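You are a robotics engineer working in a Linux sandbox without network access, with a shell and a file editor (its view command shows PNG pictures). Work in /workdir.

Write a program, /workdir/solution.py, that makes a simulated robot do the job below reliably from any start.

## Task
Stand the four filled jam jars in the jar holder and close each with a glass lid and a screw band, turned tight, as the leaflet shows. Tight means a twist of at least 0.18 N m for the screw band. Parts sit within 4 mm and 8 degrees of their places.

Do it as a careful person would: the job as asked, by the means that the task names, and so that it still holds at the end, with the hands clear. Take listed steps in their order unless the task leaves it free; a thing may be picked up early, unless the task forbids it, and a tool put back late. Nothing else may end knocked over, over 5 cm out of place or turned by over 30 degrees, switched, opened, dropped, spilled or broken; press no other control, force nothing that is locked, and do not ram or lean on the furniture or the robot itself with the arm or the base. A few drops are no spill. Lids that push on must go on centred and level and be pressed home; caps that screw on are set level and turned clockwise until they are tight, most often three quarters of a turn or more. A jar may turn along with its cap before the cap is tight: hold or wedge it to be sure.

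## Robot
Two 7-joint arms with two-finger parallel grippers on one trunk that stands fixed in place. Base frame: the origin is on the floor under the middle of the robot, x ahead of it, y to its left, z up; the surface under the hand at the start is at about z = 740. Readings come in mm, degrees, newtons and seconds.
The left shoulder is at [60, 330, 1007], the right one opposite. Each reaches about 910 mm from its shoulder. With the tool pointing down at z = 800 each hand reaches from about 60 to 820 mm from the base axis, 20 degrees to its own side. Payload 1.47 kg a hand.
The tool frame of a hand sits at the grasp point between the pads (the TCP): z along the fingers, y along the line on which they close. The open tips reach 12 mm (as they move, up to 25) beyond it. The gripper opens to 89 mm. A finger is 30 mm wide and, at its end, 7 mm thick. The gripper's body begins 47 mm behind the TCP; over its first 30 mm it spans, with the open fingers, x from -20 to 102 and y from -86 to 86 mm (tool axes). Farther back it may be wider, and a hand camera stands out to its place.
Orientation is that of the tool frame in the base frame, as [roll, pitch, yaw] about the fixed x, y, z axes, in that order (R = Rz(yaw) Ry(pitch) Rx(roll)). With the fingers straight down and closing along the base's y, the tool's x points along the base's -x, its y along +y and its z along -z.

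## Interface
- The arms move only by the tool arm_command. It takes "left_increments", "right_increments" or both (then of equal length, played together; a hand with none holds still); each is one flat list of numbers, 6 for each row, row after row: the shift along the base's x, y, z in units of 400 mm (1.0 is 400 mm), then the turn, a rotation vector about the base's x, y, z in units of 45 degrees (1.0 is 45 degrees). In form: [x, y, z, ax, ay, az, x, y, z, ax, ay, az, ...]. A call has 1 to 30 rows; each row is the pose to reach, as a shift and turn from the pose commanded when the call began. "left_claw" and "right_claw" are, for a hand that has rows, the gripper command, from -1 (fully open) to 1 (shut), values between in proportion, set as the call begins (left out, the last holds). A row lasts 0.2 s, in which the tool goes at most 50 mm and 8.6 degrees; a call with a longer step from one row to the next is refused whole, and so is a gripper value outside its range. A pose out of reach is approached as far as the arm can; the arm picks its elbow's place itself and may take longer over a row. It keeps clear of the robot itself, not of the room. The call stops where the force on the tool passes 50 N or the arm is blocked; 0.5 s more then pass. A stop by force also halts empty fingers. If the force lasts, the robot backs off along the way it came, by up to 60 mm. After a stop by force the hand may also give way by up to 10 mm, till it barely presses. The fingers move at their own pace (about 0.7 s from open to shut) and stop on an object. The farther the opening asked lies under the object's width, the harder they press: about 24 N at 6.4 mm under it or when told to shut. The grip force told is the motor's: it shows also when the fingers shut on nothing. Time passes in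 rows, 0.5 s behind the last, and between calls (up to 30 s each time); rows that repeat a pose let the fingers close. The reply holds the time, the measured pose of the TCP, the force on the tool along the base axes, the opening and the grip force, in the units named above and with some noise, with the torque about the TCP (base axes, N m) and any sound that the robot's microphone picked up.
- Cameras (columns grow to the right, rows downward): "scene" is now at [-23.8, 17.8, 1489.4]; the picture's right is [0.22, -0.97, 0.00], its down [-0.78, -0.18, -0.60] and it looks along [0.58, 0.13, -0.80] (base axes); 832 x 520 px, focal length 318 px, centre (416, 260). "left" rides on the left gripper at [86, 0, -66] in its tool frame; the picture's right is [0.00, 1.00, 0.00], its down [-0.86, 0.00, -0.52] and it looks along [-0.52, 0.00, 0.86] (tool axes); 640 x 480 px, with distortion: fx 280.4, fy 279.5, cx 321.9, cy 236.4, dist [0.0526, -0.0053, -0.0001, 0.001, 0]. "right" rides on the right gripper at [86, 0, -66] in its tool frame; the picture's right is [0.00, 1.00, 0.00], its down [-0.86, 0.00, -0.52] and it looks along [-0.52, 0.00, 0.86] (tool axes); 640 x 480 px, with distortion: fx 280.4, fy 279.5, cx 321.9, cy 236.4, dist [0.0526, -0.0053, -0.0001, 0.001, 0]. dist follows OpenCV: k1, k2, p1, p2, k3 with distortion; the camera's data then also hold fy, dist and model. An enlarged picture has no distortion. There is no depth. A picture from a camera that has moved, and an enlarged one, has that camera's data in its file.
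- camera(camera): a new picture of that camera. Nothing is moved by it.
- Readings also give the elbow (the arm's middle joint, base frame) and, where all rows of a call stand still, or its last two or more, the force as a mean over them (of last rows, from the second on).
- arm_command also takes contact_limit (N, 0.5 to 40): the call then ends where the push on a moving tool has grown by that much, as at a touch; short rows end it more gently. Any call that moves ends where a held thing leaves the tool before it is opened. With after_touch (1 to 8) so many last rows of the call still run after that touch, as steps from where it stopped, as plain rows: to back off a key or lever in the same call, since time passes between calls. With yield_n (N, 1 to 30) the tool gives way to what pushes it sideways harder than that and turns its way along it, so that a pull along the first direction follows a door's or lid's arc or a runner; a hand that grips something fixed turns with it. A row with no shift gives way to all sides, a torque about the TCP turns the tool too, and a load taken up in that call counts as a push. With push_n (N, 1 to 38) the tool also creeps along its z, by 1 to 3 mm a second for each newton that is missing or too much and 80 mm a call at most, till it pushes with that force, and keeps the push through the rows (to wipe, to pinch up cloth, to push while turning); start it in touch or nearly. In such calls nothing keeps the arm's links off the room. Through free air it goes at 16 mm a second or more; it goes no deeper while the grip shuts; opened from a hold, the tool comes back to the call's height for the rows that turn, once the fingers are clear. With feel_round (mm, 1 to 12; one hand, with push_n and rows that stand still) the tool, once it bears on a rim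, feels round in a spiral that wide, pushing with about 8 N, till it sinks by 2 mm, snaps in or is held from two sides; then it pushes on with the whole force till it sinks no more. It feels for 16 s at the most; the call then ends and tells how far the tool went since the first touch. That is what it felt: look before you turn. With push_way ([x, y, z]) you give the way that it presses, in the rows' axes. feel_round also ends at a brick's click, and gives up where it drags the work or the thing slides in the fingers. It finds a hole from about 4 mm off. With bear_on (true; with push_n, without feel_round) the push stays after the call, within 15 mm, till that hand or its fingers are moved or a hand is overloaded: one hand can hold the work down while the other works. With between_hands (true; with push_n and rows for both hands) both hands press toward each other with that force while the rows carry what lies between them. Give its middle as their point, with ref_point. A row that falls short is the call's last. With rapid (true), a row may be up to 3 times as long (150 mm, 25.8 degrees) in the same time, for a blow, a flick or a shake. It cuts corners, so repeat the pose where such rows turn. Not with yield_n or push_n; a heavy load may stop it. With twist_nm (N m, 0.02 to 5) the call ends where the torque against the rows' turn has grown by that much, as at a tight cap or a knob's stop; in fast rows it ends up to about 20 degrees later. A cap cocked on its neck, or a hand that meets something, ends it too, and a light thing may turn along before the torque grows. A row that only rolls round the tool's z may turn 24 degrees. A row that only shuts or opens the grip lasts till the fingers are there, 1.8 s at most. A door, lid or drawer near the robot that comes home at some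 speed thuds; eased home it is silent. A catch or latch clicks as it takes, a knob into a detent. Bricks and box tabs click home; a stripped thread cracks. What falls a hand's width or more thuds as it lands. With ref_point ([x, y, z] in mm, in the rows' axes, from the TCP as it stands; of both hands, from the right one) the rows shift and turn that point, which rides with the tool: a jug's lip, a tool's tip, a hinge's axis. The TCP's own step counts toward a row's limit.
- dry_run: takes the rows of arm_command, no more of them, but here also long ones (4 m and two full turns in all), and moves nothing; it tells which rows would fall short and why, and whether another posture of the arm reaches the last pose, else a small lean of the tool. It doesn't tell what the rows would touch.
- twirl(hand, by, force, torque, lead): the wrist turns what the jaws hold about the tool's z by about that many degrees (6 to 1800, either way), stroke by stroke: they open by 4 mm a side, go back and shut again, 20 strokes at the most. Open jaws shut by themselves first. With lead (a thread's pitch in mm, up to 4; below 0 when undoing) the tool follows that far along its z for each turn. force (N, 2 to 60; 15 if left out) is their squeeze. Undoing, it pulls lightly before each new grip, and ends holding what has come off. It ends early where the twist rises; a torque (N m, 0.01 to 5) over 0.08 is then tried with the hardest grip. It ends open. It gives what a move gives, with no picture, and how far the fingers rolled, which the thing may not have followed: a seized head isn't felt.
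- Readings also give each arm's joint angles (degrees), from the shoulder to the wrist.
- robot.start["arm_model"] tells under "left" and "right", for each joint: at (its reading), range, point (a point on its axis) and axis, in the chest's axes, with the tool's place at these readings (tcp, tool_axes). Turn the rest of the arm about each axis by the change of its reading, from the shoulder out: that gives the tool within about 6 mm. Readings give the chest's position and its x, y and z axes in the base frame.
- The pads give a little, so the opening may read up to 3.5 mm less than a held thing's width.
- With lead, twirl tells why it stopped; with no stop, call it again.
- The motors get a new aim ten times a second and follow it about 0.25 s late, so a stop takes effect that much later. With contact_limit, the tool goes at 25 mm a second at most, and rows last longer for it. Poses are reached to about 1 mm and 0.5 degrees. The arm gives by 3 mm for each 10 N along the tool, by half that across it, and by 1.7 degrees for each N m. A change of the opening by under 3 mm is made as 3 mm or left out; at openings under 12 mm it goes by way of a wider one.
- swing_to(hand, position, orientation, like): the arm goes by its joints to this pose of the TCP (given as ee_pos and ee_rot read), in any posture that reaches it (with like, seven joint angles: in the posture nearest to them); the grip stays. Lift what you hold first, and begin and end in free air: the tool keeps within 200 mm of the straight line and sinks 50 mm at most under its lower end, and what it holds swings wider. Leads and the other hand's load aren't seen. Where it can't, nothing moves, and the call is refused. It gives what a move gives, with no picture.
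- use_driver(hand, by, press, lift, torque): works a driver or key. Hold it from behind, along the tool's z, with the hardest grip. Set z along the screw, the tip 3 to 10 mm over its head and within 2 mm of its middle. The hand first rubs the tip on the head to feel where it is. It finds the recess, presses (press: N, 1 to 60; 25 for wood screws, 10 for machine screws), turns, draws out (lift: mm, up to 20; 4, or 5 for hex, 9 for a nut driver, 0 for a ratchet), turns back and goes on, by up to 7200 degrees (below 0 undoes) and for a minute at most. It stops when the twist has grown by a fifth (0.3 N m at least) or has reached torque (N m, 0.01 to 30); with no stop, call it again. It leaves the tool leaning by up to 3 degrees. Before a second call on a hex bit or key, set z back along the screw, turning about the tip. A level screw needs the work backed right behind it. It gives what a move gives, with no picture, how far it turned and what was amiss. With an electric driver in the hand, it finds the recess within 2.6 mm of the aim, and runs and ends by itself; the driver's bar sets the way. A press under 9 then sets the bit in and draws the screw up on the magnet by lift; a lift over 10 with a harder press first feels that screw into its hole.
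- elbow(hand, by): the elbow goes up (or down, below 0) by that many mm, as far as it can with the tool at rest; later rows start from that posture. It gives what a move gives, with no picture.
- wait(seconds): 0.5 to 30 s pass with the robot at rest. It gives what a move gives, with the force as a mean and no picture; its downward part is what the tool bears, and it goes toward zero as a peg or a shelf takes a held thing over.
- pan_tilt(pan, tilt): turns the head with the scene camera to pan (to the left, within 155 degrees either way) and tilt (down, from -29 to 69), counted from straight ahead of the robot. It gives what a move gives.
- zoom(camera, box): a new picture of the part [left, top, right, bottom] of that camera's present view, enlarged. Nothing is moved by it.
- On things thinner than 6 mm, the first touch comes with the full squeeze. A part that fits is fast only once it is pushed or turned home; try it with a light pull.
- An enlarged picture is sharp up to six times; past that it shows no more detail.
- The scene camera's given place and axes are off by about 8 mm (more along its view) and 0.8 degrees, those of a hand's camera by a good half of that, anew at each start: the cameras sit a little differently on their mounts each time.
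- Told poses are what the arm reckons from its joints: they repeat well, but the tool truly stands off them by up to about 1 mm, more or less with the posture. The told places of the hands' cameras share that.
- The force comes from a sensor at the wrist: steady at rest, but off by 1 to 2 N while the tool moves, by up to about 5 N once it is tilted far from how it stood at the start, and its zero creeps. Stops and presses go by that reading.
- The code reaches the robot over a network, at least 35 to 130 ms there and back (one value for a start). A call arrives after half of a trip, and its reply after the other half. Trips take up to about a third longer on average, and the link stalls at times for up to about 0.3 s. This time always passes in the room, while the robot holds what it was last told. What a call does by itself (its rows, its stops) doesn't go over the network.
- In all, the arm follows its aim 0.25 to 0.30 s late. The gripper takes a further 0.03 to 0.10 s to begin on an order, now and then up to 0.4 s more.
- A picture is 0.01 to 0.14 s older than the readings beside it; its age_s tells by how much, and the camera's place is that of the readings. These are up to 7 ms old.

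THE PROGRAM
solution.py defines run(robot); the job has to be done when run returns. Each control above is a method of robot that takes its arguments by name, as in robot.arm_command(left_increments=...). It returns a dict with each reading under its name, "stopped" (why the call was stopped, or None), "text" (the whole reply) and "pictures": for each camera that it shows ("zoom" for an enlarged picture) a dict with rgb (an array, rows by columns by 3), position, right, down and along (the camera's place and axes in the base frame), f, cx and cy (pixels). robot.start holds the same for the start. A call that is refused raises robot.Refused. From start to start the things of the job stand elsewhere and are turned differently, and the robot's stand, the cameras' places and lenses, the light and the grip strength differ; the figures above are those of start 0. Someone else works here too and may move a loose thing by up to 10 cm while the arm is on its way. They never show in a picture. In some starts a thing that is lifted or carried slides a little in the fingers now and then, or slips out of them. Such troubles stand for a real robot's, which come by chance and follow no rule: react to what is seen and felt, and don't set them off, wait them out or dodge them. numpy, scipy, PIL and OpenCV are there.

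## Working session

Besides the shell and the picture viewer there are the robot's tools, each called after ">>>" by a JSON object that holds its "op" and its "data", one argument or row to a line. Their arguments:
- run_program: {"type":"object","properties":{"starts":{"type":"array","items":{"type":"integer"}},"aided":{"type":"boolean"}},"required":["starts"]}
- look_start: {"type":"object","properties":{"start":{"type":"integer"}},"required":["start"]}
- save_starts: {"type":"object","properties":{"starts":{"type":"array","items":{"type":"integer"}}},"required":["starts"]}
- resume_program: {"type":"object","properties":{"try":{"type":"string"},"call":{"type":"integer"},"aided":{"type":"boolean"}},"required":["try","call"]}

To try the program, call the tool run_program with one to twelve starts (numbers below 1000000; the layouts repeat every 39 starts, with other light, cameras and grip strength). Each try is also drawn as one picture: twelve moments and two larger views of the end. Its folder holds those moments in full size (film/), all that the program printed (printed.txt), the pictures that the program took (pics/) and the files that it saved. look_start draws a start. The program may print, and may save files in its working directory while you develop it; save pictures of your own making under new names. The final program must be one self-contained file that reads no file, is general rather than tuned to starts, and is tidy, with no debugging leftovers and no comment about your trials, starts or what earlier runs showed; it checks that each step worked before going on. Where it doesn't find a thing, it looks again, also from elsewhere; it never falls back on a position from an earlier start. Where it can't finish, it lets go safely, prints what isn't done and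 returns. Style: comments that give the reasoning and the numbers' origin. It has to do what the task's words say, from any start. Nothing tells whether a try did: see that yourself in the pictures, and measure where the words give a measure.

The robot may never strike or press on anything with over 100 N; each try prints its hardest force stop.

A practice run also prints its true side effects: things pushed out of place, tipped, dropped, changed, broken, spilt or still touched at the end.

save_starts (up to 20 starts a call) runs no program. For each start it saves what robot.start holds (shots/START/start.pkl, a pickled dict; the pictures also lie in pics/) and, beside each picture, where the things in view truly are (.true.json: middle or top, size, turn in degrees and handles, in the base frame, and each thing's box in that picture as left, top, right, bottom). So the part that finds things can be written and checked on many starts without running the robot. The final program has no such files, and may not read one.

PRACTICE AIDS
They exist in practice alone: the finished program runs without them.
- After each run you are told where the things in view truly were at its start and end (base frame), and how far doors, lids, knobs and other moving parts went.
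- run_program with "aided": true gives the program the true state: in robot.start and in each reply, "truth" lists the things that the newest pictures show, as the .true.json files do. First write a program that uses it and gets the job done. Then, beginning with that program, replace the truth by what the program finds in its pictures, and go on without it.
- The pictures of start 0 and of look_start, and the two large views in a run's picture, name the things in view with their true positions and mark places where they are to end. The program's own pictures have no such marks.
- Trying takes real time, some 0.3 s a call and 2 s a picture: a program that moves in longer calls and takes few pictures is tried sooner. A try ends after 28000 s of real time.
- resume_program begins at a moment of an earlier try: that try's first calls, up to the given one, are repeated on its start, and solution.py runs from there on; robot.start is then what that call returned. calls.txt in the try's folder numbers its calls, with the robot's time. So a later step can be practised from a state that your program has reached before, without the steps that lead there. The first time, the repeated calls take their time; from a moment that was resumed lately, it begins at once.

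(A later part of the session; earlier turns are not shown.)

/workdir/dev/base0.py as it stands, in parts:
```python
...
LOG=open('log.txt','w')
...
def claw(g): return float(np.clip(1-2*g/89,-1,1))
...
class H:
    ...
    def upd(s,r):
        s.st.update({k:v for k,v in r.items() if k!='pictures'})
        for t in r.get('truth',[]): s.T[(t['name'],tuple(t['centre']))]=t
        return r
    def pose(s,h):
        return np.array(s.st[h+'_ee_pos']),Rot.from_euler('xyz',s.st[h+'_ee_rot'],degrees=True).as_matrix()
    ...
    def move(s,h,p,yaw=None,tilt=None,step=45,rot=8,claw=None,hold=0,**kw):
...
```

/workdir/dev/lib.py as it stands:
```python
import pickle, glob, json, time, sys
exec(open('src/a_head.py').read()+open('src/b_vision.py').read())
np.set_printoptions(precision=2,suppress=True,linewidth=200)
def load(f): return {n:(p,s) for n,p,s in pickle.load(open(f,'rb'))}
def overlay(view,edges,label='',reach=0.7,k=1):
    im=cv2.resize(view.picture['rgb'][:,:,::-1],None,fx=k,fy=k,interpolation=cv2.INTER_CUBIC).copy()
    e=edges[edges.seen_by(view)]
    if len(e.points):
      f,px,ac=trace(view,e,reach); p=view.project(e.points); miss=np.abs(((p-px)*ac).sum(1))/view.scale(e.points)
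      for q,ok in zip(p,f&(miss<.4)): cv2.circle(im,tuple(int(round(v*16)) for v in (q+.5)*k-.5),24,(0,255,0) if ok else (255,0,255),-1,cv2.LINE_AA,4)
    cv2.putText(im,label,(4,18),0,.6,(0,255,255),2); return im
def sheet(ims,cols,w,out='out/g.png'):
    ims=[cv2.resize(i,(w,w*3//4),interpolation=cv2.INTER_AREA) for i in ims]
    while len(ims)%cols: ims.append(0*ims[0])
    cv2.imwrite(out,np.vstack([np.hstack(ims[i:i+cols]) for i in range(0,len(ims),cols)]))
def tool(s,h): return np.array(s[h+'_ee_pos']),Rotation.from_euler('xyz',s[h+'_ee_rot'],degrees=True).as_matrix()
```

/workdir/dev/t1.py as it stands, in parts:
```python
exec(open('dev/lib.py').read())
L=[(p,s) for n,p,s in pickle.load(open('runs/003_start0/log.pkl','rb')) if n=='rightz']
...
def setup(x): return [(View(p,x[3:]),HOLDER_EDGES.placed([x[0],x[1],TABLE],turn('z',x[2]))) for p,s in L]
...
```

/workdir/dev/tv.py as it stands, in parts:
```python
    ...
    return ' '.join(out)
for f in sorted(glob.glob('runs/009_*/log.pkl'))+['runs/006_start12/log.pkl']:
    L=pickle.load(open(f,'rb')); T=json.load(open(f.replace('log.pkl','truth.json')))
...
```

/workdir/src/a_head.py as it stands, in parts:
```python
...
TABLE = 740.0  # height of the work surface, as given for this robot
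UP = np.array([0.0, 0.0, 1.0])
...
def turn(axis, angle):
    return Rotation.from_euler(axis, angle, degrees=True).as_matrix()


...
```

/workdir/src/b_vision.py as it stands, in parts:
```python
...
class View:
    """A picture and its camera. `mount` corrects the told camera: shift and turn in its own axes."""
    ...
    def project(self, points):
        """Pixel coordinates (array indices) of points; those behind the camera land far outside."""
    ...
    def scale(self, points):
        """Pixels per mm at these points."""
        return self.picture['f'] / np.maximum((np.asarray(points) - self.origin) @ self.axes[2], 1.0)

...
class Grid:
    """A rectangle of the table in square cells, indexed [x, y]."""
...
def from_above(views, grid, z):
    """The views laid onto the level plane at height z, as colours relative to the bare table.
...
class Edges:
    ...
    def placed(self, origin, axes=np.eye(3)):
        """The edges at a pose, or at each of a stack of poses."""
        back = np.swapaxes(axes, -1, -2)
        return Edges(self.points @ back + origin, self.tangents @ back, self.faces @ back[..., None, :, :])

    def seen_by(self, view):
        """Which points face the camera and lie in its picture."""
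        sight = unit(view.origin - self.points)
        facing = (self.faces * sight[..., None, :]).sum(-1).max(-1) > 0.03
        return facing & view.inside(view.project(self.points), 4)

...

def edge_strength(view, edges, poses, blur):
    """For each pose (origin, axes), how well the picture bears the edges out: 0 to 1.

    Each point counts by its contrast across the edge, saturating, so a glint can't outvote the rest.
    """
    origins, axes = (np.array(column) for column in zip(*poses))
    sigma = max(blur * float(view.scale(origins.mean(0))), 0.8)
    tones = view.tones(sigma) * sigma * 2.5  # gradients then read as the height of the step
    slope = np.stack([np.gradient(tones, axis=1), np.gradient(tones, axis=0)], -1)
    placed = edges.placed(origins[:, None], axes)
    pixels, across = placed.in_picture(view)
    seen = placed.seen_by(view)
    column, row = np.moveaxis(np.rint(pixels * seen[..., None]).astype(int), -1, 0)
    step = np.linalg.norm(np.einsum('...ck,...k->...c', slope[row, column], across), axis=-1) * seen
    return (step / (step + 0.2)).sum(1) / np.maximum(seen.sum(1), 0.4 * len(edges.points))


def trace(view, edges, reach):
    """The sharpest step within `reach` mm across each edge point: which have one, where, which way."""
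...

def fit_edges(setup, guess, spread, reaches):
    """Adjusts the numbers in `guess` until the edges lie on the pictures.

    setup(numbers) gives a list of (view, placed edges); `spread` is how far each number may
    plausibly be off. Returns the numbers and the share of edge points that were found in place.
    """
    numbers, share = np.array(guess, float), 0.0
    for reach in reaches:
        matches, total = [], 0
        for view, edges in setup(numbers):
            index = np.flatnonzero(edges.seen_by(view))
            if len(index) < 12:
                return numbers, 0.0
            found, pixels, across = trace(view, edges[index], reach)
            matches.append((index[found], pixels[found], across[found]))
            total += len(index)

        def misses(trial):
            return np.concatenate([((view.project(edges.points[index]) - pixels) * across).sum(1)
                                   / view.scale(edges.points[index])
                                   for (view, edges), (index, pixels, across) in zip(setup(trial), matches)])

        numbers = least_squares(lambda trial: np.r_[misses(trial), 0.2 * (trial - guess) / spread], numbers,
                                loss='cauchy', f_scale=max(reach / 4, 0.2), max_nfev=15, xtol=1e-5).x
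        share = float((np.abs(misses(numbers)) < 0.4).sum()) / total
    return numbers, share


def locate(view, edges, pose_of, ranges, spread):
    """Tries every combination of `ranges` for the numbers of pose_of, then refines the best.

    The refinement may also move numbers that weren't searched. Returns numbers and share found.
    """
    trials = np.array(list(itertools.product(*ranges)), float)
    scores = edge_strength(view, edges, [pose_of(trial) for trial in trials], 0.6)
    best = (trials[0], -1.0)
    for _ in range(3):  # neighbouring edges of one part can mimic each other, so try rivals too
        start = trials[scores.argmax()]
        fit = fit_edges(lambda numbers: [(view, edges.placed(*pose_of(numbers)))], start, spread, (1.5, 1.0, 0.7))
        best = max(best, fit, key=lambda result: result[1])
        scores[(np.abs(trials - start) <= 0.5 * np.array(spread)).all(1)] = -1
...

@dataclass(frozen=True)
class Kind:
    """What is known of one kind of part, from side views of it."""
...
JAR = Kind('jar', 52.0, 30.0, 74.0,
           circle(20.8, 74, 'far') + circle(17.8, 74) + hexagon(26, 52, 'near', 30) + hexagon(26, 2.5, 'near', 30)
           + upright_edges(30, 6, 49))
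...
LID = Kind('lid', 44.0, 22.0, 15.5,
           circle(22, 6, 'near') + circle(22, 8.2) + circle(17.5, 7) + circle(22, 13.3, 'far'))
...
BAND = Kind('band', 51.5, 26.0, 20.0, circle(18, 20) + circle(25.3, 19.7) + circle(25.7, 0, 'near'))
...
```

View /workdir/out/g.png

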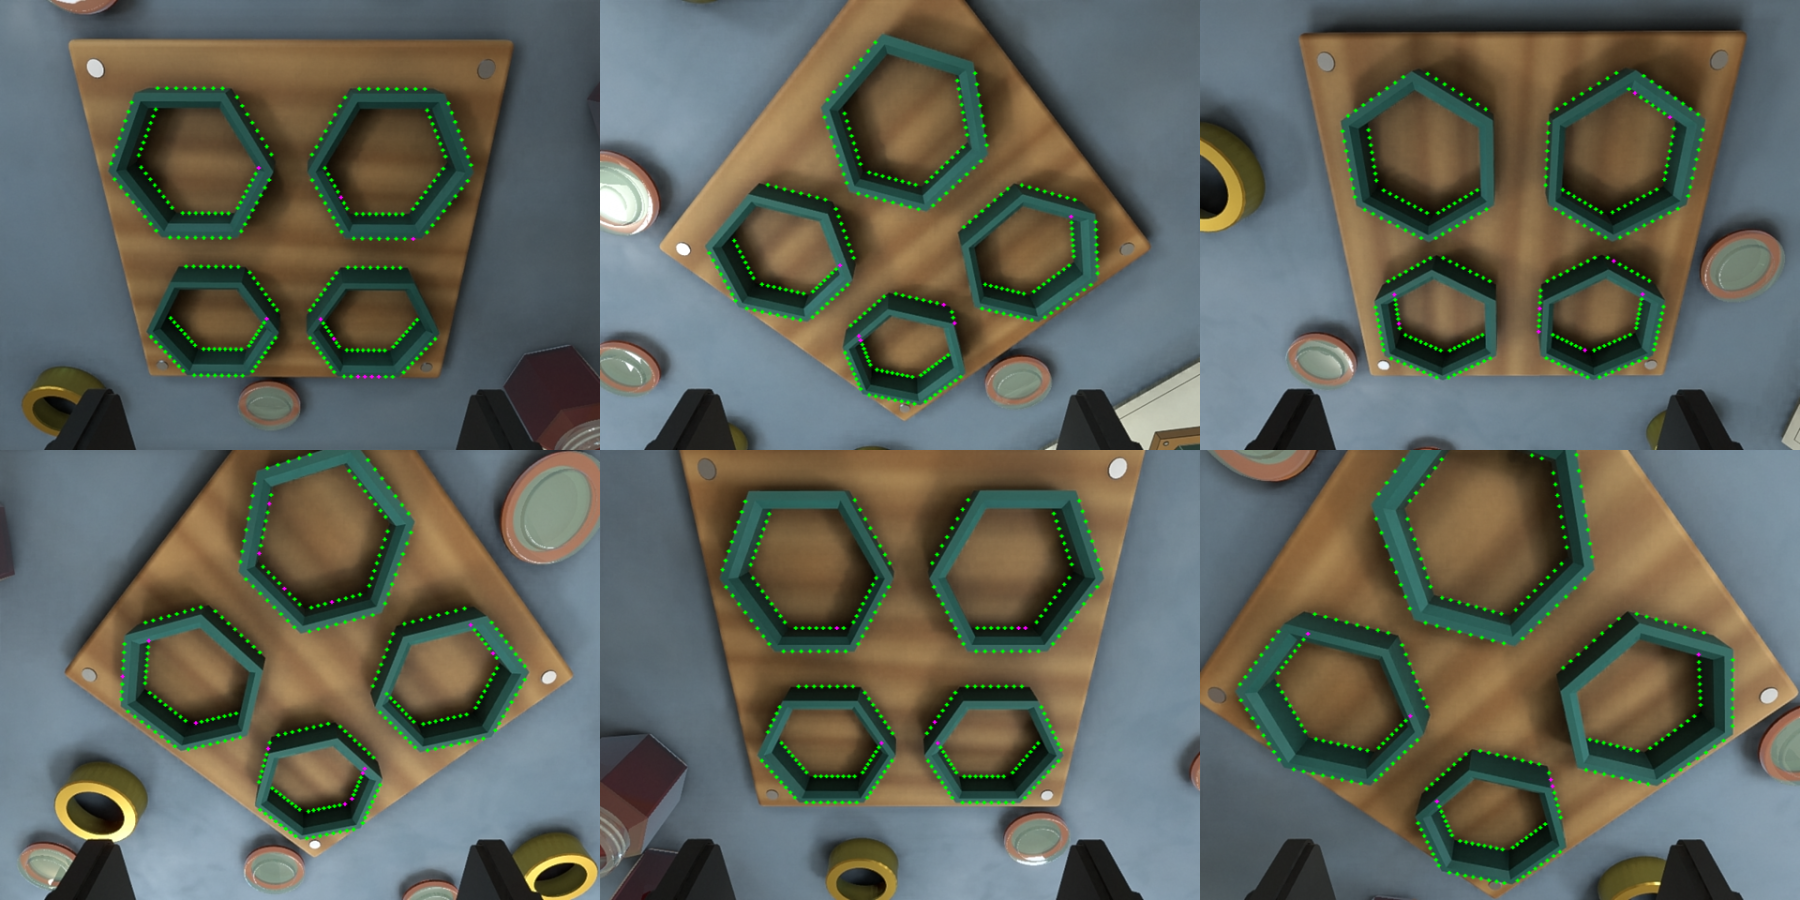

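```bash
cd /workdir; tail -4 runs/010_start0/calls.txt | cut -c1-200; cat > dev/e8.py <<'EOF'
def near(r,name,p):
    return min([t for t in r['truth'] if t['name']==name],key=lambda t:np.hypot(t['centre'][0]-p[0],t['centre'][1]-p[1]))
def run(robot):
    h=H(robot); h.upd(robot.start); a='right'; s=[523,131]
    def tr():
        r=h.upd(robot.camera(camera=a)); b=near(r,'screw band',s); j=near(r,'filled jam jar',s); return b['yaw'],b['foot_top_z'],j['yaw']
    r=h.upd(robot.twirl(hand=a,by=720,force=15,torque=0.25,lead=3.5)); print({k:v for k,v in r.items() if not k.startswith(('left','text','chest','truth'))},tr(),file=LOG)
    h.move(a,h.pose(a)[0],claw=1,hold=2)
    for i in range(14):
        r=h.upd(robot.arm_command(right_increments=[0,0,0,0,0,-1.5/45]*3))
        print(i,r['right_ee_rot'][2],r['right_moment'],r['right_ft_force'],tr(),r['stopped'],[k for k in r if 'soun' in k or 'hear' in k],file=LOG)
    h.move(a,h.pose(a)[0],claw=claw(64),hold=2); print(tr(),file=LOG)
    h.move(a,[523,131,900])
    h.move(a,[400,-200,900],0)
    for p in ([330,-330,767],[290,-330,767],[260,-330,767],[230,-330,767],[260,-330,910],[900,-330,767],[260,0,767],[200,0,767]):
        d=(np.array(p)-h.pose(a)[0])/400
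        r=robot.dry_run(right_increments=[*map(float,d),0,0,0])
        print(p,{k:v for k,v in r.items()},file=LOG)
EOF
cat dev/base0.py dev/e8.py > solution.py
```

```text
219 284.1 s camera
220 284.3 s zoom
221 287.5 s arm_command
222 287.6 s camera
```

>>> {"op": "resume_program", "data": {
  "try": "runs/010_start0",
  "call": 222,
  "aided": true
}}

```text
start 0: the program ran to its end; ended at 352 s after 43 calls; force stops 0; side effects: none; picture: runs/011_start0/film.png
truly, at the start (base frame, mm): filled jam jar middle [395.0, 267.0, 777.0], turned -42.0 degrees; glass jar lid middle [501.0, -114.0, 748.0], turned -170.0 degrees; filled jam jar middle [494.0, 257.0, 777.0], turned -145.0 degrees; glass jar lid middle [327.0, 113.0, 748.0], turned 173.0 degrees; filled jam jar middle [675.0, 262.0, 777.0], turned 166.0 degrees; glass jar lid middle [440.0, -3.0, 748.0], turned -156.0 degrees; filled jam jar middle [584.0, 418.0, 777.0], turned 105.0 degrees; glass jar lid middle [699.0, 67.0, 748.0], turned -67.0 degrees; screw band middle [406.0, 119.0, 750.0], turned 128.0 degrees; screw band middle [586.0, -144.0, 750.0], turned -36.0 degrees; screw band middle [706.0, -205.0, 750.0], turned 105.0 degrees; screw band middle [697.0, -79.0, 750.0], turned 139.0 degrees; sound rhubarb stick middle [537.0, -292.0, 757.0], turned 3.0 degrees; blemished rhubarb stick middle [537.0, -346.0, 757.0], turned -2.0 degrees; sound rhubarb stick middle [663.0, -292.0, 757.0], turned 0.0 degrees; sound rhubarb stick middle [537.0, -400.0, 757.0], turned 4.0 degrees
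truly, at the end (base frame, mm): filled jam jar middle [616.0, 39.0, 791.0], turned -93.0 degrees; glass jar lid middle [524.0, 131.0, 830.0], turned -173.0 degrees; filled jam jar middle [524.0, 39.0, 791.0], turned -150.0 degrees; glass jar lid middle [524.0, 38.0, 830.0], turned 173.0 degrees; filled jam jar middle [615.0, 131.0, 791.0], turned 90.0 degrees; glass jar lid middle [342.0, 14.0, 748.0], turned -153.0 degrees; filled jam jar middle [524.0, 131.0, 791.0], turned 87.0 degrees; glass jar lid middle [615.0, 40.0, 830.0], turned -70.0 degrees; screw band middle [524.0, 131.0, 827.0], turned 23.0 degrees; screw band middle [586.0, -144.0, 750.0], turned -36.0 degrees; screw band middle [524.0, 39.0, 827.0], turned 5.0 degrees; screw band middle [616.0, 39.0, 827.0], turned 38.0 degrees; sound rhubarb stick middle [537.0, -292.0, 757.0], turned 3.0 degrees; blemished rhubarb stick middle [537.0, -346.0, 757.0], turned -2.0 degrees; sound rhubarb stick middle [537.0, -400.0, 757.0], turned 4.0 degrees; sound rhubarb stick middle [537.0, -454.0, 757.0], turned -3.0 degrees
```

```bash
cd /workdir; cut -c1-700 runs/011_start0/log.txt; grep -n -i "strokes\|rolled\|stopped:\|sound\|heard" runs/010_start0/log.txt
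```

```text
{'stopped': 'the twist at the wrist rose to the torque asked for', 't': 324.5, 'right_ee_pos': [523.8, 131.1, 844.2], 'right_ee_rot': [179.8, 0.4, 36.4], 'right_ft_force': [-0.3, 0.5, 0.2], 'right_mean force': [-0.3, 0.56, 0.14], 'right_moment': [-0.07, -0.05, 0.01], 'right_finger_gap': 64.8, 'right_finger_force': 0.1, 'right_joint angles': [38.9, 44.1, 8.9, 73.9, -7.2, 62.9, 12.3], 'right_elbow': [243.0, -172.1, 1181.1], 'head pan, tilt': [12.8, 53.3], 'fingers rolled': 457.0, 'strokes': 5, 'pictures': {}} (28.0, [816.0, 837.0], 91.0)
move right [523.8 131.1 844.2] err [0.  0.2 0.1] 0.2 q [38.9, 44.1, 8.9, 73.9, -7.2, 62.9, 12.3] F [-0.3, 0.6, 0.1] M [-0.09, -0.04, 0.0] gap 51.4 23.5 None t 326.4
0 34.8 [-0.08, -0.05, 0.03] [-0.2, 0.5, 0.2] (26.0, [816.0, 837.0], 89.0) None []
1 33.3 [-0.07, -0.02, 0.03] [-0.3, 0.3, 0.2] (25.0, [816.0, 837.0], 88.0) None []
2 32.1 [-0.15, -0.1, 0.29] [0.6, 0.4, 0.0] (23.0, [816.0, 837.0], 87.0) None []
3 31.6 [-0.09, -0.02, 0.57] [0.4, 0.0, 0.2] (23.0, [816.0, 837.0], 87.0) None []
4 29.8 [-0.05, -0.04, 0.54] [0.2, 0.1, 0.0] (23.0, [816.0, 837.0], 87.0) None []
5 28.4 [-0.06, 0.0, 0.48] [0.1, 0.3, 0.3] (23.0, [816.0, 837.0], 87.0) None []
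6 26.8 [-0.07, -0.02, 0.47] [0.2, 0.3, 0.2] (23.0, [816.0, 837.0], 87.0) None []
7 25.1 [-0.05, -0.02, 0.42] [0.2, 0.2, 0.1] (23.0, [816.0, 837.0], 87.0) None []
8 23.5 [-0.09, -0.04, 0.39] [0.0, 0.3, 0.3] (23.0, [816.0, 837.0], 87.0) None []
9 22.1 [-0.03, -0.01, 0.36] [-0.1, 0.5, 0.2] (23.0, [816.0, 837.0], 87.0) None []
10 20.5 [-0.03, 0.01, 0.35] [0.1, 0.5, 0.1] (23.0, [816.0, 837.0], 87.0) None []
11 18.9 [-0.02, -0.02, 0.31] [-0.1, 0.3, 0.1] (23.0, [816.0, 837.0], 87.0) None []
12 17.2 [-0.08, -0.03, 0.27] [-0.1, 0.3, 0.1] (23.0, [816.0, 837.0], 87.0) None []
13 15.9 [-0.06, -0.03, 0.24] [0.0, 0.5, 0.1] (23.0, [816.0, 837.0], 87.0) None []
move right [524.1 131.1 844.1] err [0. 0. 0.] 0.5 q [41.2, 43.9, 5.3, 74.0, -3.9, 62.6, 31.4] F [-0.3, 0.5, 0.2] M [-0.06, -0.04, 0.0] gap 64.0 0.0 None t 347.3
(23.0, [816.0, 837.0], 87.0)
move right [523. 131. 900.] err [-0.2  0.1  0. ] 0.1 q [41.3, 40.7, 5.5, 70.0, -3.7, 69.8, 31.3] F [-0.2, 0.3, 0.0] M [-0.04, -0.03, 0.0] gap 64.0 0.1 None t 348.5
move right [ 400. -200.  900.] err [-0.6 -0.6 -0.3] 0.24 q [24.6, -15.0, -3.8, 144.2, -0.9, 51.2, 21.4] F [-0.8, 0.2, 0.1] M [-0.03, -0.09, 0.0] gap 64.0 0.0 None t 350.8
[330, -330, 767] {'stopped': None, 'text': 'every row is in reach', 'every row is in reach': '', 'truth': [{'name': 'filled jam jar', 'centre': [616.0, 39.0, 791.0], 'size': [60.0, 52.0, 74.0], 'yaw': -93.0, 'tilt': 0, 'foot_top_z': [754.0, 828.0]}, {'name': 'glass jar lid', 'centre': [524.0, 131.0, 830.0], 'size': [44.0, 44.0, 16.0], 'yaw': -173.0, 'tilt': 0, 'foot_top_z': [822.0, 837.0]}, {'name': 'filled jam jar', 'centre': [524.0, 39.0, 791.0], 'size': [60.0, 52.0, 74.0], 'yaw': -150.0, 'tilt': 0, 'foot_top_z': [754.0, 828.0]}, {'name': 'glass jar lid', 'centre': [524.0, 38.0, 830.0], 'size': [44.0, 44.0, 16.0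], 'yaw': 173.0, 'tilt': 0, 'foot_top_z': [822.0, 837.0]}, {'name': 'filled jam
[290, -330, 767] {'stopped': None, 'text': 'every row is in reach', 'every row is in reach': '', 'truth': [{'name': 'filled jam jar', 'centre': [616.0, 39.0, 791.0], 'size': [60.0, 52.0, 74.0], 'yaw': -93.0, 'tilt': 0, 'foot_top_z': [754.0, 828.0]}, {'name': 'glass jar lid', 'centre': [524.0, 131.0, 830.0], 'size': [44.0, 44.0, 16.0], 'yaw': -173.0, 'tilt': 0, 'foot_top_z': [822.0, 837.0]}, {'name': 'filled jam jar', 'centre': [524.0, 39.0, 791.0], 'size': [60.0, 52.0, 74.0], 'yaw': -150.0, 'tilt': 0, 'foot_top_z': [754.0, 828.0]}, {'name': 'glass jar lid', 'centre': [524.0, 38.0, 830.0], 'size': [44.0, 44.0, 16.0], 'yaw': 173.0, 'tilt': 0, 'foot_top_z': [822.0, 837.0]}, {'name': 'filled jam
[260, -330, 767] {'stopped': None, 'text': 'every row is in reach', 'every row is in reach': '', 'truth': [{'name': 'filled jam jar', 'centre': [616.0, 39.0, 791.0], 'size': [60.0, 52.0, 74.0], 'yaw': -93.0, 'tilt': 0, 'foot_top_z': [754.0, 828.0]}, {'name': 'glass jar lid', 'centre': [524.0, 131.0, 830.0], 'size': [44.0, 44.0, 16.0], 'yaw': -173.0, 'tilt': 0, 'foot_top_z': [822.0, 837.0]}, {'name': 'filled jam jar', 'centre': [524.0, 39.0, 791.0], 'size': [60.0, 52.0, 74.0], 'yaw': -150.0, 'tilt': 0, 'foot_top_z': [754.0, 828.0]}, {'name': 'glass jar lid', 'centre': [524.0, 38.0, 830.0], 'size': [44.0, 44.0, 16.0], 'yaw': 173.0, 'tilt': 0, 'foot_top_z': [822.0, 837.0]}, {'name': 'filled jam
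[230, -330, 767] {'stopped': None, 'text': "right hand would fall short: row 1 (row 1: the arm would meet the robot's body; short by 10.0 mm and 0.0 degrees; another posture of the arm reaches the last pose)", 'right hand would fall short': "row 1 (row 1: the arm would meet the robot's body; short by 10.0 mm and 0.0 degrees; another posture of the arm reaches the last pose)", 'truth': [{'name': 'filled jam jar', 'centre': [616.0, 39.0, 791.0], 'size': [60.0, 52.0, 74.0], 'yaw': -93.0, 'tilt': 0, 'foot_top_z': [754.0, 828.0]}, {'name': 'glass jar lid', 'centre': [524.0, 131.0, 830.0], 'size': [44.0, 44.0, 16.0], 'yaw': -173.0, 'tilt': 0, 'foot_top_z': [822.0, 837.0]}, {'name': 'filled jam jar
[260, -330, 910] {'stopped': None, 'text': 'every row is in reach', 'every row is in reach': '', 'truth': [{'name': 'filled jam jar', 'centre': [616.0, 39.0, 791.0], 'size': [60.0, 52.0, 74.0], 'yaw': -93.0, 'tilt': 0, 'foot_top_z': [754.0, 828.0]}, {'name': 'glass jar lid', 'centre': [524.0, 131.0, 830.0], 'size': [44.0, 44.0, 16.0], 'yaw': -173.0, 'tilt': 0, 'foot_top_z': [822.0, 837.0]}, {'name': 'filled jam jar', 'centre': [524.0, 39.0, 791.0], 'size': [60.0, 52.0, 74.0], 'yaw': -150.0, 'tilt': 0, 'foot_top_z': [754.0, 828.0]}, {'name': 'glass jar lid', 'centre': [524.0, 38.0, 830.0], 'size': [44.0, 44.0, 16.0], 'yaw': 173.0, 'tilt': 0, 'foot_top_z': [822.0, 837.0]}, {'name': 'filled jam
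[900, -330, 767] {'stopped': None, 'text': 'right hand would fall short: row 1 (row 1: the arm is stretched; short by 128.0 mm and 0.0 degrees; no clear posture reaches the last pose from here)', 'right hand would fall short': 'row 1 (row 1: the arm is stretched; short by 128.0 mm and 0.0 degrees; no clear posture reaches the last pose from here)', 'truth': [{'name': 'filled jam jar', 'centre': [616.0, 39.0, 791.0], 'size': [60.0, 52.0, 74.0], 'yaw': -93.0, 'tilt': 0, 'foot_top_z': [754.0, 828.0]}, {'name': 'glass jar lid', 'centre': [524.0, 131.0, 830.0], 'size': [44.0, 44.0, 16.0], 'yaw': -173.0, 'tilt': 0, 'foot_top_z': [822.0, 837.0]}, {'name': 'filled jam jar', 'centre': [524.0, 39.0, 7
[260, 0, 767] {'stopped': None, 'text': 'every row is in reach', 'every row is in reach': '', 'truth': [{'name': 'filled jam jar', 'centre': [616.0, 39.0, 791.0], 'size': [60.0, 52.0, 74.0], 'yaw': -93.0, 'tilt': 0, 'foot_top_z': [754.0, 828.0]}, {'name': 'glass jar lid', 'centre': [524.0, 131.0, 830.0], 'size': [44.0, 44.0, 16.0], 'yaw': -173.0, 'tilt': 0, 'foot_top_z': [822.0, 837.0]}, {'name': 'filled jam jar', 'centre': [524.0, 39.0, 791.0], 'size': [60.0, 52.0, 74.0], 'yaw': -150.0, 'tilt': 0, 'foot_top_z': [754.0, 828.0]}, {'name': 'glass jar lid', 'centre': [524.0, 38.0, 830.0], 'size': [44.0, 44.0, 16.0], 'yaw': 173.0, 'tilt': 0, 'foot_top_z': [822.0, 837.0]}, {'name': 'filled jam ja
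[200, 0, 767] {'stopped': None, 'text': 'every row is in reach', 'every row is in reach': '', 'truth': [{'name': 'filled jam jar', 'centre': [616.0, 39.0, 791.0], 'size': [60.0, 52.0, 74.0], 'yaw': -93.0, 'tilt': 0, 'foot_top_z': [754.0, 828.0]}, {'name': 'glass jar lid', 'centre': [524.0, 131.0, 830.0], 'size': [44.0, 44.0, 16.0], 'yaw': -173.0, 'tilt': 0, 'foot_top_z': [822.0, 837.0]}, {'name': 'filled jam jar', 'centre': [524.0, 39.0, 791.0], 'size': [60.0, 52.0, 74.0], 'yaw': -150.0, 'tilt': 0, 'foot_top_z': [754.0, 828.0]}, {'name': 'glass jar lid', 'centre': [524.0, 38.0, 830.0], 'size': [44.0, 44.0, 16.0], 'yaw': 173.0, 'tilt': 0, 'foot_top_z': [822.0, 837.0]}, {'name': 'filled jam ja
121:fingers rolled: 469.0
122:strokes: 5
123:stopped: the twist at the wrist rose to the torque asked for
157:fingers rolled: 451.0
158:strokes: 5
159:stopped: the twist at the wrist rose to the torque asked for
```

```bash
cd /workdir; cat > dev/t2.py <<'EOF'
exec(open('dev/lib.py').read())
G=Grid((250,-600),(1100,700),5)
ims=[]
for f in sorted(glob.glob('runs/009_*/log.pkl'))+['runs/006_start12/log.pkl']:
    L=pickle.load(open(f,'rb'))
    V=[View(p) for n,p,s in L if n=='tile']
    r,y,b=from_above(V,G,TABLE)
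    im=np.stack([np.abs(r)*2,np.abs(y)*2,np.abs(b)],-1); im=np.nan_to_num(im,nan=.5)
    im=(np.clip(im,0,1)*255).astype(np.uint8)[::-1,::-1,::-1]
    im=cv2.resize(im,None,fx=2,fy=2,interpolation=cv2.INTER_NEAREST); cv2.putText(im,f[9:17],(4,16),0,.5,(255,255,255)); ims.append(im)
cv2.imwrite('out/g.png',np.vstack([np.hstack(ims[i:i+3]) for i in (0,3,6)]))
EOF
python dev/t2.py
```

```text
(no output)
```

View /workdir/out/g.png

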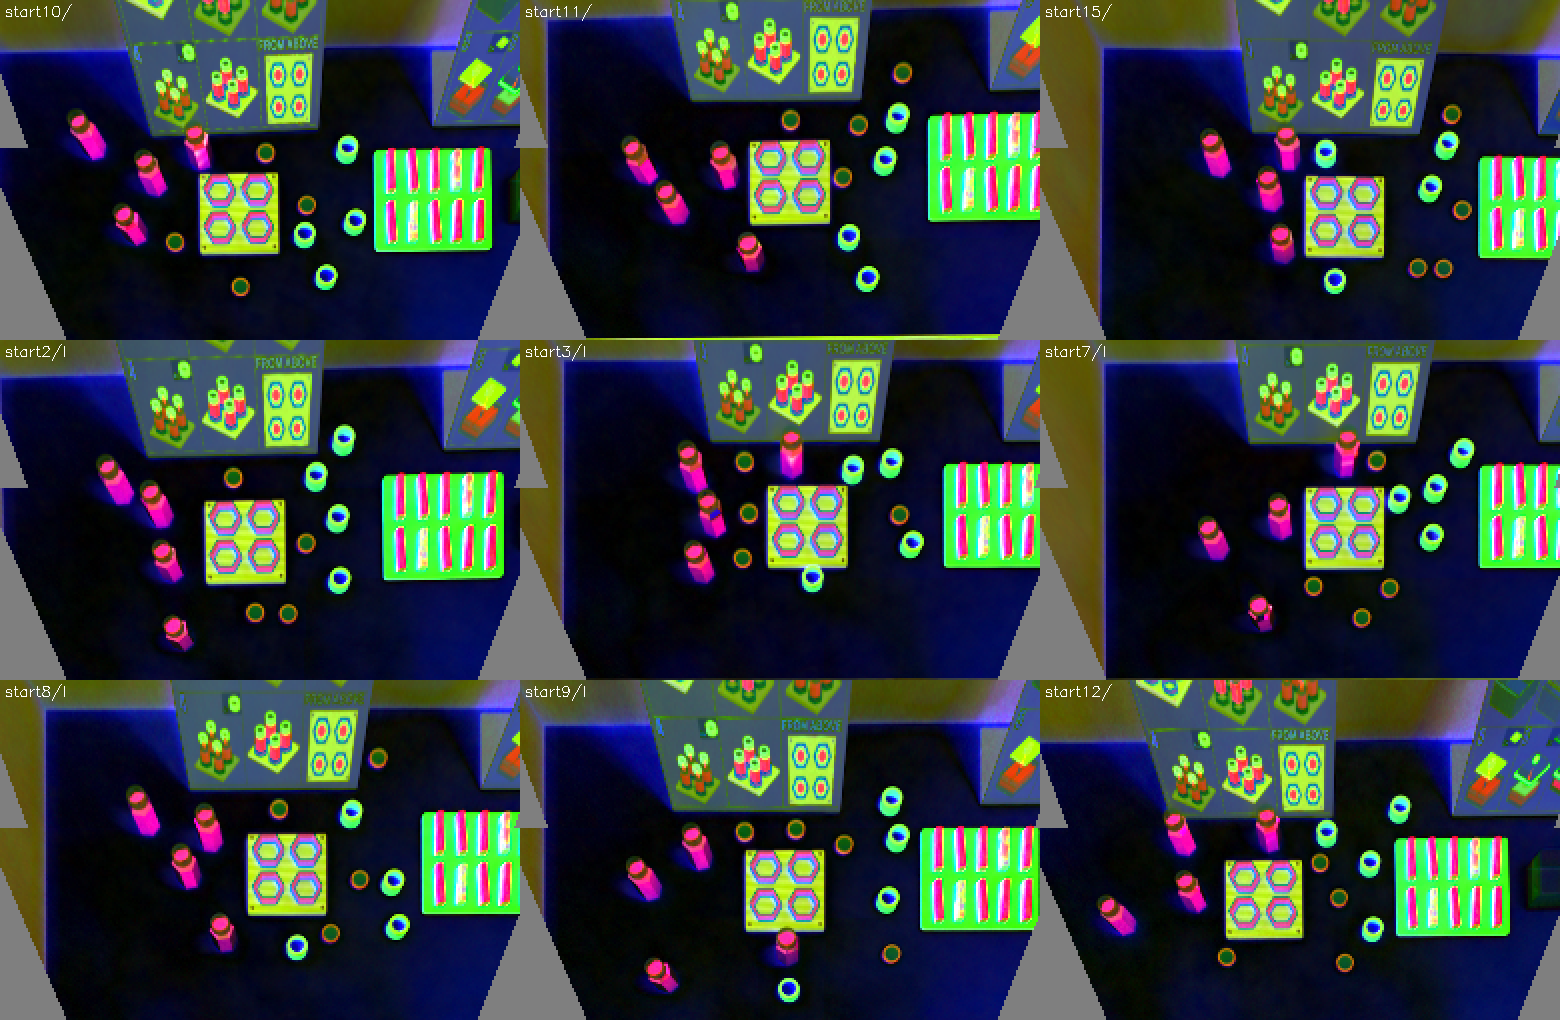

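```bash
cd /workdir; python - <<'EOF'
s=open('src/b_vision.py').read()
a=s.index('def fit_edges'); b=s.index('@dataclass(frozen=True)\nclass Kind')
s=s[:a]+'''def fit_edges(setup, guess, spread, reaches):
    """Adjusts the numbers in `guess` until the edges lie on the pictures.

    setup(numbers) gives a list of (view, placed edges); `spread` is how far each number may
    plausibly be off. Returns the numbers and the share of edge points that were found in place.
    """
    numbers, share = np.array(guess, float), 0.0
    for reach in reaches:
        matches, total = [], 0
        for view, edges in setup(numbers):
            index = np.flatnonzero(edges.seen_by(view))
            if len(index) < 12:
                return numbers, 0.0
            found, pixels, across = trace(view, edges[index], reach)
            index, total = index[found], total + len(index)
            # A point is in place within 0.4 mm, or within 0.7 pixels in a coarse picture.
            matches.append((index, pixels[found], across[found], np.maximum(0.4 * view.scale(edges.points[index]), 0.7)))

        def misses(trial):
            return np.concatenate([((view.project(edges.points[index]) - pixels) * across).sum(1) / allowed
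                                   for (view, edges), (index, pixels, across, allowed) in zip(setup(trial), matches)])

        def residuals(trial):  # Cauchy's loss, so that stray edges count little
            soft = max(0.6 * reach, 0.5)
            ratio = misses(trial) / soft
            return np.r_[soft * np.sign(ratio) * np.sqrt(np.log1p(ratio ** 2)), (trial - guess) / spread]

        numbers = least_squares(residuals, numbers, x_scale=spread, max_nfev=12, ftol=1e-4).x
        share = float((np.abs(misses(numbers)) < 1).sum()) / total
    return numbers, share


def locate(view, edges, origin, axes, search, spread):
    """Finds a thing near a given pose. Returns its origin, its axes and the share of edges found.

    The six numbers are shifts along and turns about the thing's own axes. A raster of half-width
    `search` is tried first; the fit may then move each number by about `spread`.
    """
    def poses(numbers):
        return origin + numbers[..., :3] @ axes.T, axes @ turn('xyz', numbers[..., 3:])

    grain = max(1.5, 2 / float(view.scale(origin)))  # mm; 4 degrees move a rim about as far
    steps = np.array([grain] * 3 + [2.7 * grain] * 3)
    counts = np.ceil(np.array(search) / steps)
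    trials = steps * np.array(list(itertools.product(*(np.arange(-n, n + 1) for n in counts))))
    scores = edge_strength(view, edges[::2], *poses(trials), 0.4 * grain)
    best = (trials[0], -1.0)
    for _ in range(3):  # neighbouring edges of one part can mimic each other, so try rivals too
        start = trials[scores.argmax()]
        fit = fit_edges(lambda numbers: [(view, edges.placed(*poses(numbers)))], start, spread, (grain, 1.0, 0.7))
        best = max(best, fit, key=lambda result: result[1])
        scores[(np.abs(trials - start) <= 1.1 * steps).all(1)] = -1
    return *poses(best[0]), best[1]


'''+s[b:]
s=s.replace('''def edge_strength(view, edges, poses, blur):
    """For each pose (origin, axes), how well''','''def edge_strength(view, edges, origins, axes, blur):
    """For each of a stack of poses, how well''').replace("    origins, axes = (np.array(column) for column in zip(*poses))\n","")
open('src/b_vision.py','w').write(s)
EOF
cat > dev/t3.py <<'EOF'
exec(open('dev/lib.py').read())
L=load('runs/010_start0/log.pkl')
ims=[]
C=np.array([569.3,84.6]); S=[C+[46,-46],C+[-46,-46],C+[46,46],C+[-46,46]]
def go(n,kind,o,axes,search,spread):
    v=View(L[n][0]); t=time.time()
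    p,A,sh=locate(v,kind.edges,np.array(o,float),axes,search,np.array(spread,float))
    print(n,p-o,Rotation.from_matrix(axes.T@A).as_euler('xyz',degrees=True),round(sh,2),round(time.time()-t,2))
    ims.append(overlay(v,kind.edges.placed(p,A),n+' %.2f'%sh))
for k,h,z,seat in ((JAR,'left',52,754),(LID,'left',28,822),(BAND,'right',27,816.5)):
    i={JAR.name:1,LID.name:3,BAND.name:1}[k.name]
    n=k.name+'hover%dz'%i; p,R=tool(L[n][1],h); A=turn('z',L[n][1][h+'_ee_rot'][2])
    go(n,k,[p[0],p[1],740],A,[8,8,0,0,0,30*(k is JAR)],[5,5,3,.1,.1,10])
    for w in ('held','over'):
        n=k.name+w+'%dz'%i; p,R=tool(L[n][1],h); A=turn('z',L[n][1][h+'_ee_rot'][2])
        go(n,k,p-z*UP,A,[6,3,6,0,8,0],[5,3,5,1,5,1])
    n=k.name+'set%dz'%i; p,R=tool(L[n][1],h)
    go(n,k,[*S[i],seat],turn('z',30),[5,5,0,0,0,4*(k is JAR)],[5,5,3,3,3,3])
sheet(ims,4,480)
EOF
python dev/t3.py
```

```text
jarhover1z [-8.14 -0.63  0.22] [-0.    0.03 -0.02] 0.81 0.32
jarheld1z [-3.57 -3.59 -5.11] [-0.25  4.83 -0.02] 0.66 0.2
jarover1z [-3.96 -2.83 -3.46] [-0.73  8.54  0.43] 0.78 0.19
jarset1z [-6.22 -0.72  2.16] [ 0.5  -0.04 -0.17] 0.78 0.11
lidhover3z [-4.84  3.63 -0.98] [-0.    0.01  0.  ] 0.74 0.1
lidheld3z [-7.61 -4.24  6.61] [-0.21 -3.11 -0.01] 0.66 0.18
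lidover3z [-7.19 -4.01  2.62] [ 1.22 -9.88  0.21] 0.65 0.19
lidset3z [-5.24  3.8  -0.63] [-0.09  0.08  0.  ] 0.73 0.09
bandhover1z [-2.42 -4.12 -0.22] [-0.    0.01 -2.48] 0.66 0.1
bandheld1z [-2.99 -6.37 -2.81] [0.02 0.33 0.  ] 0.81 0.15
bandover1z [-2.69 -6.42 -2.97] [-0.08  0.22  0.  ] 0.87 0.16
bandset1z [-1.66  3.21 -0.89] [-1.   -0.5   0.01] 0.96 0.09
```

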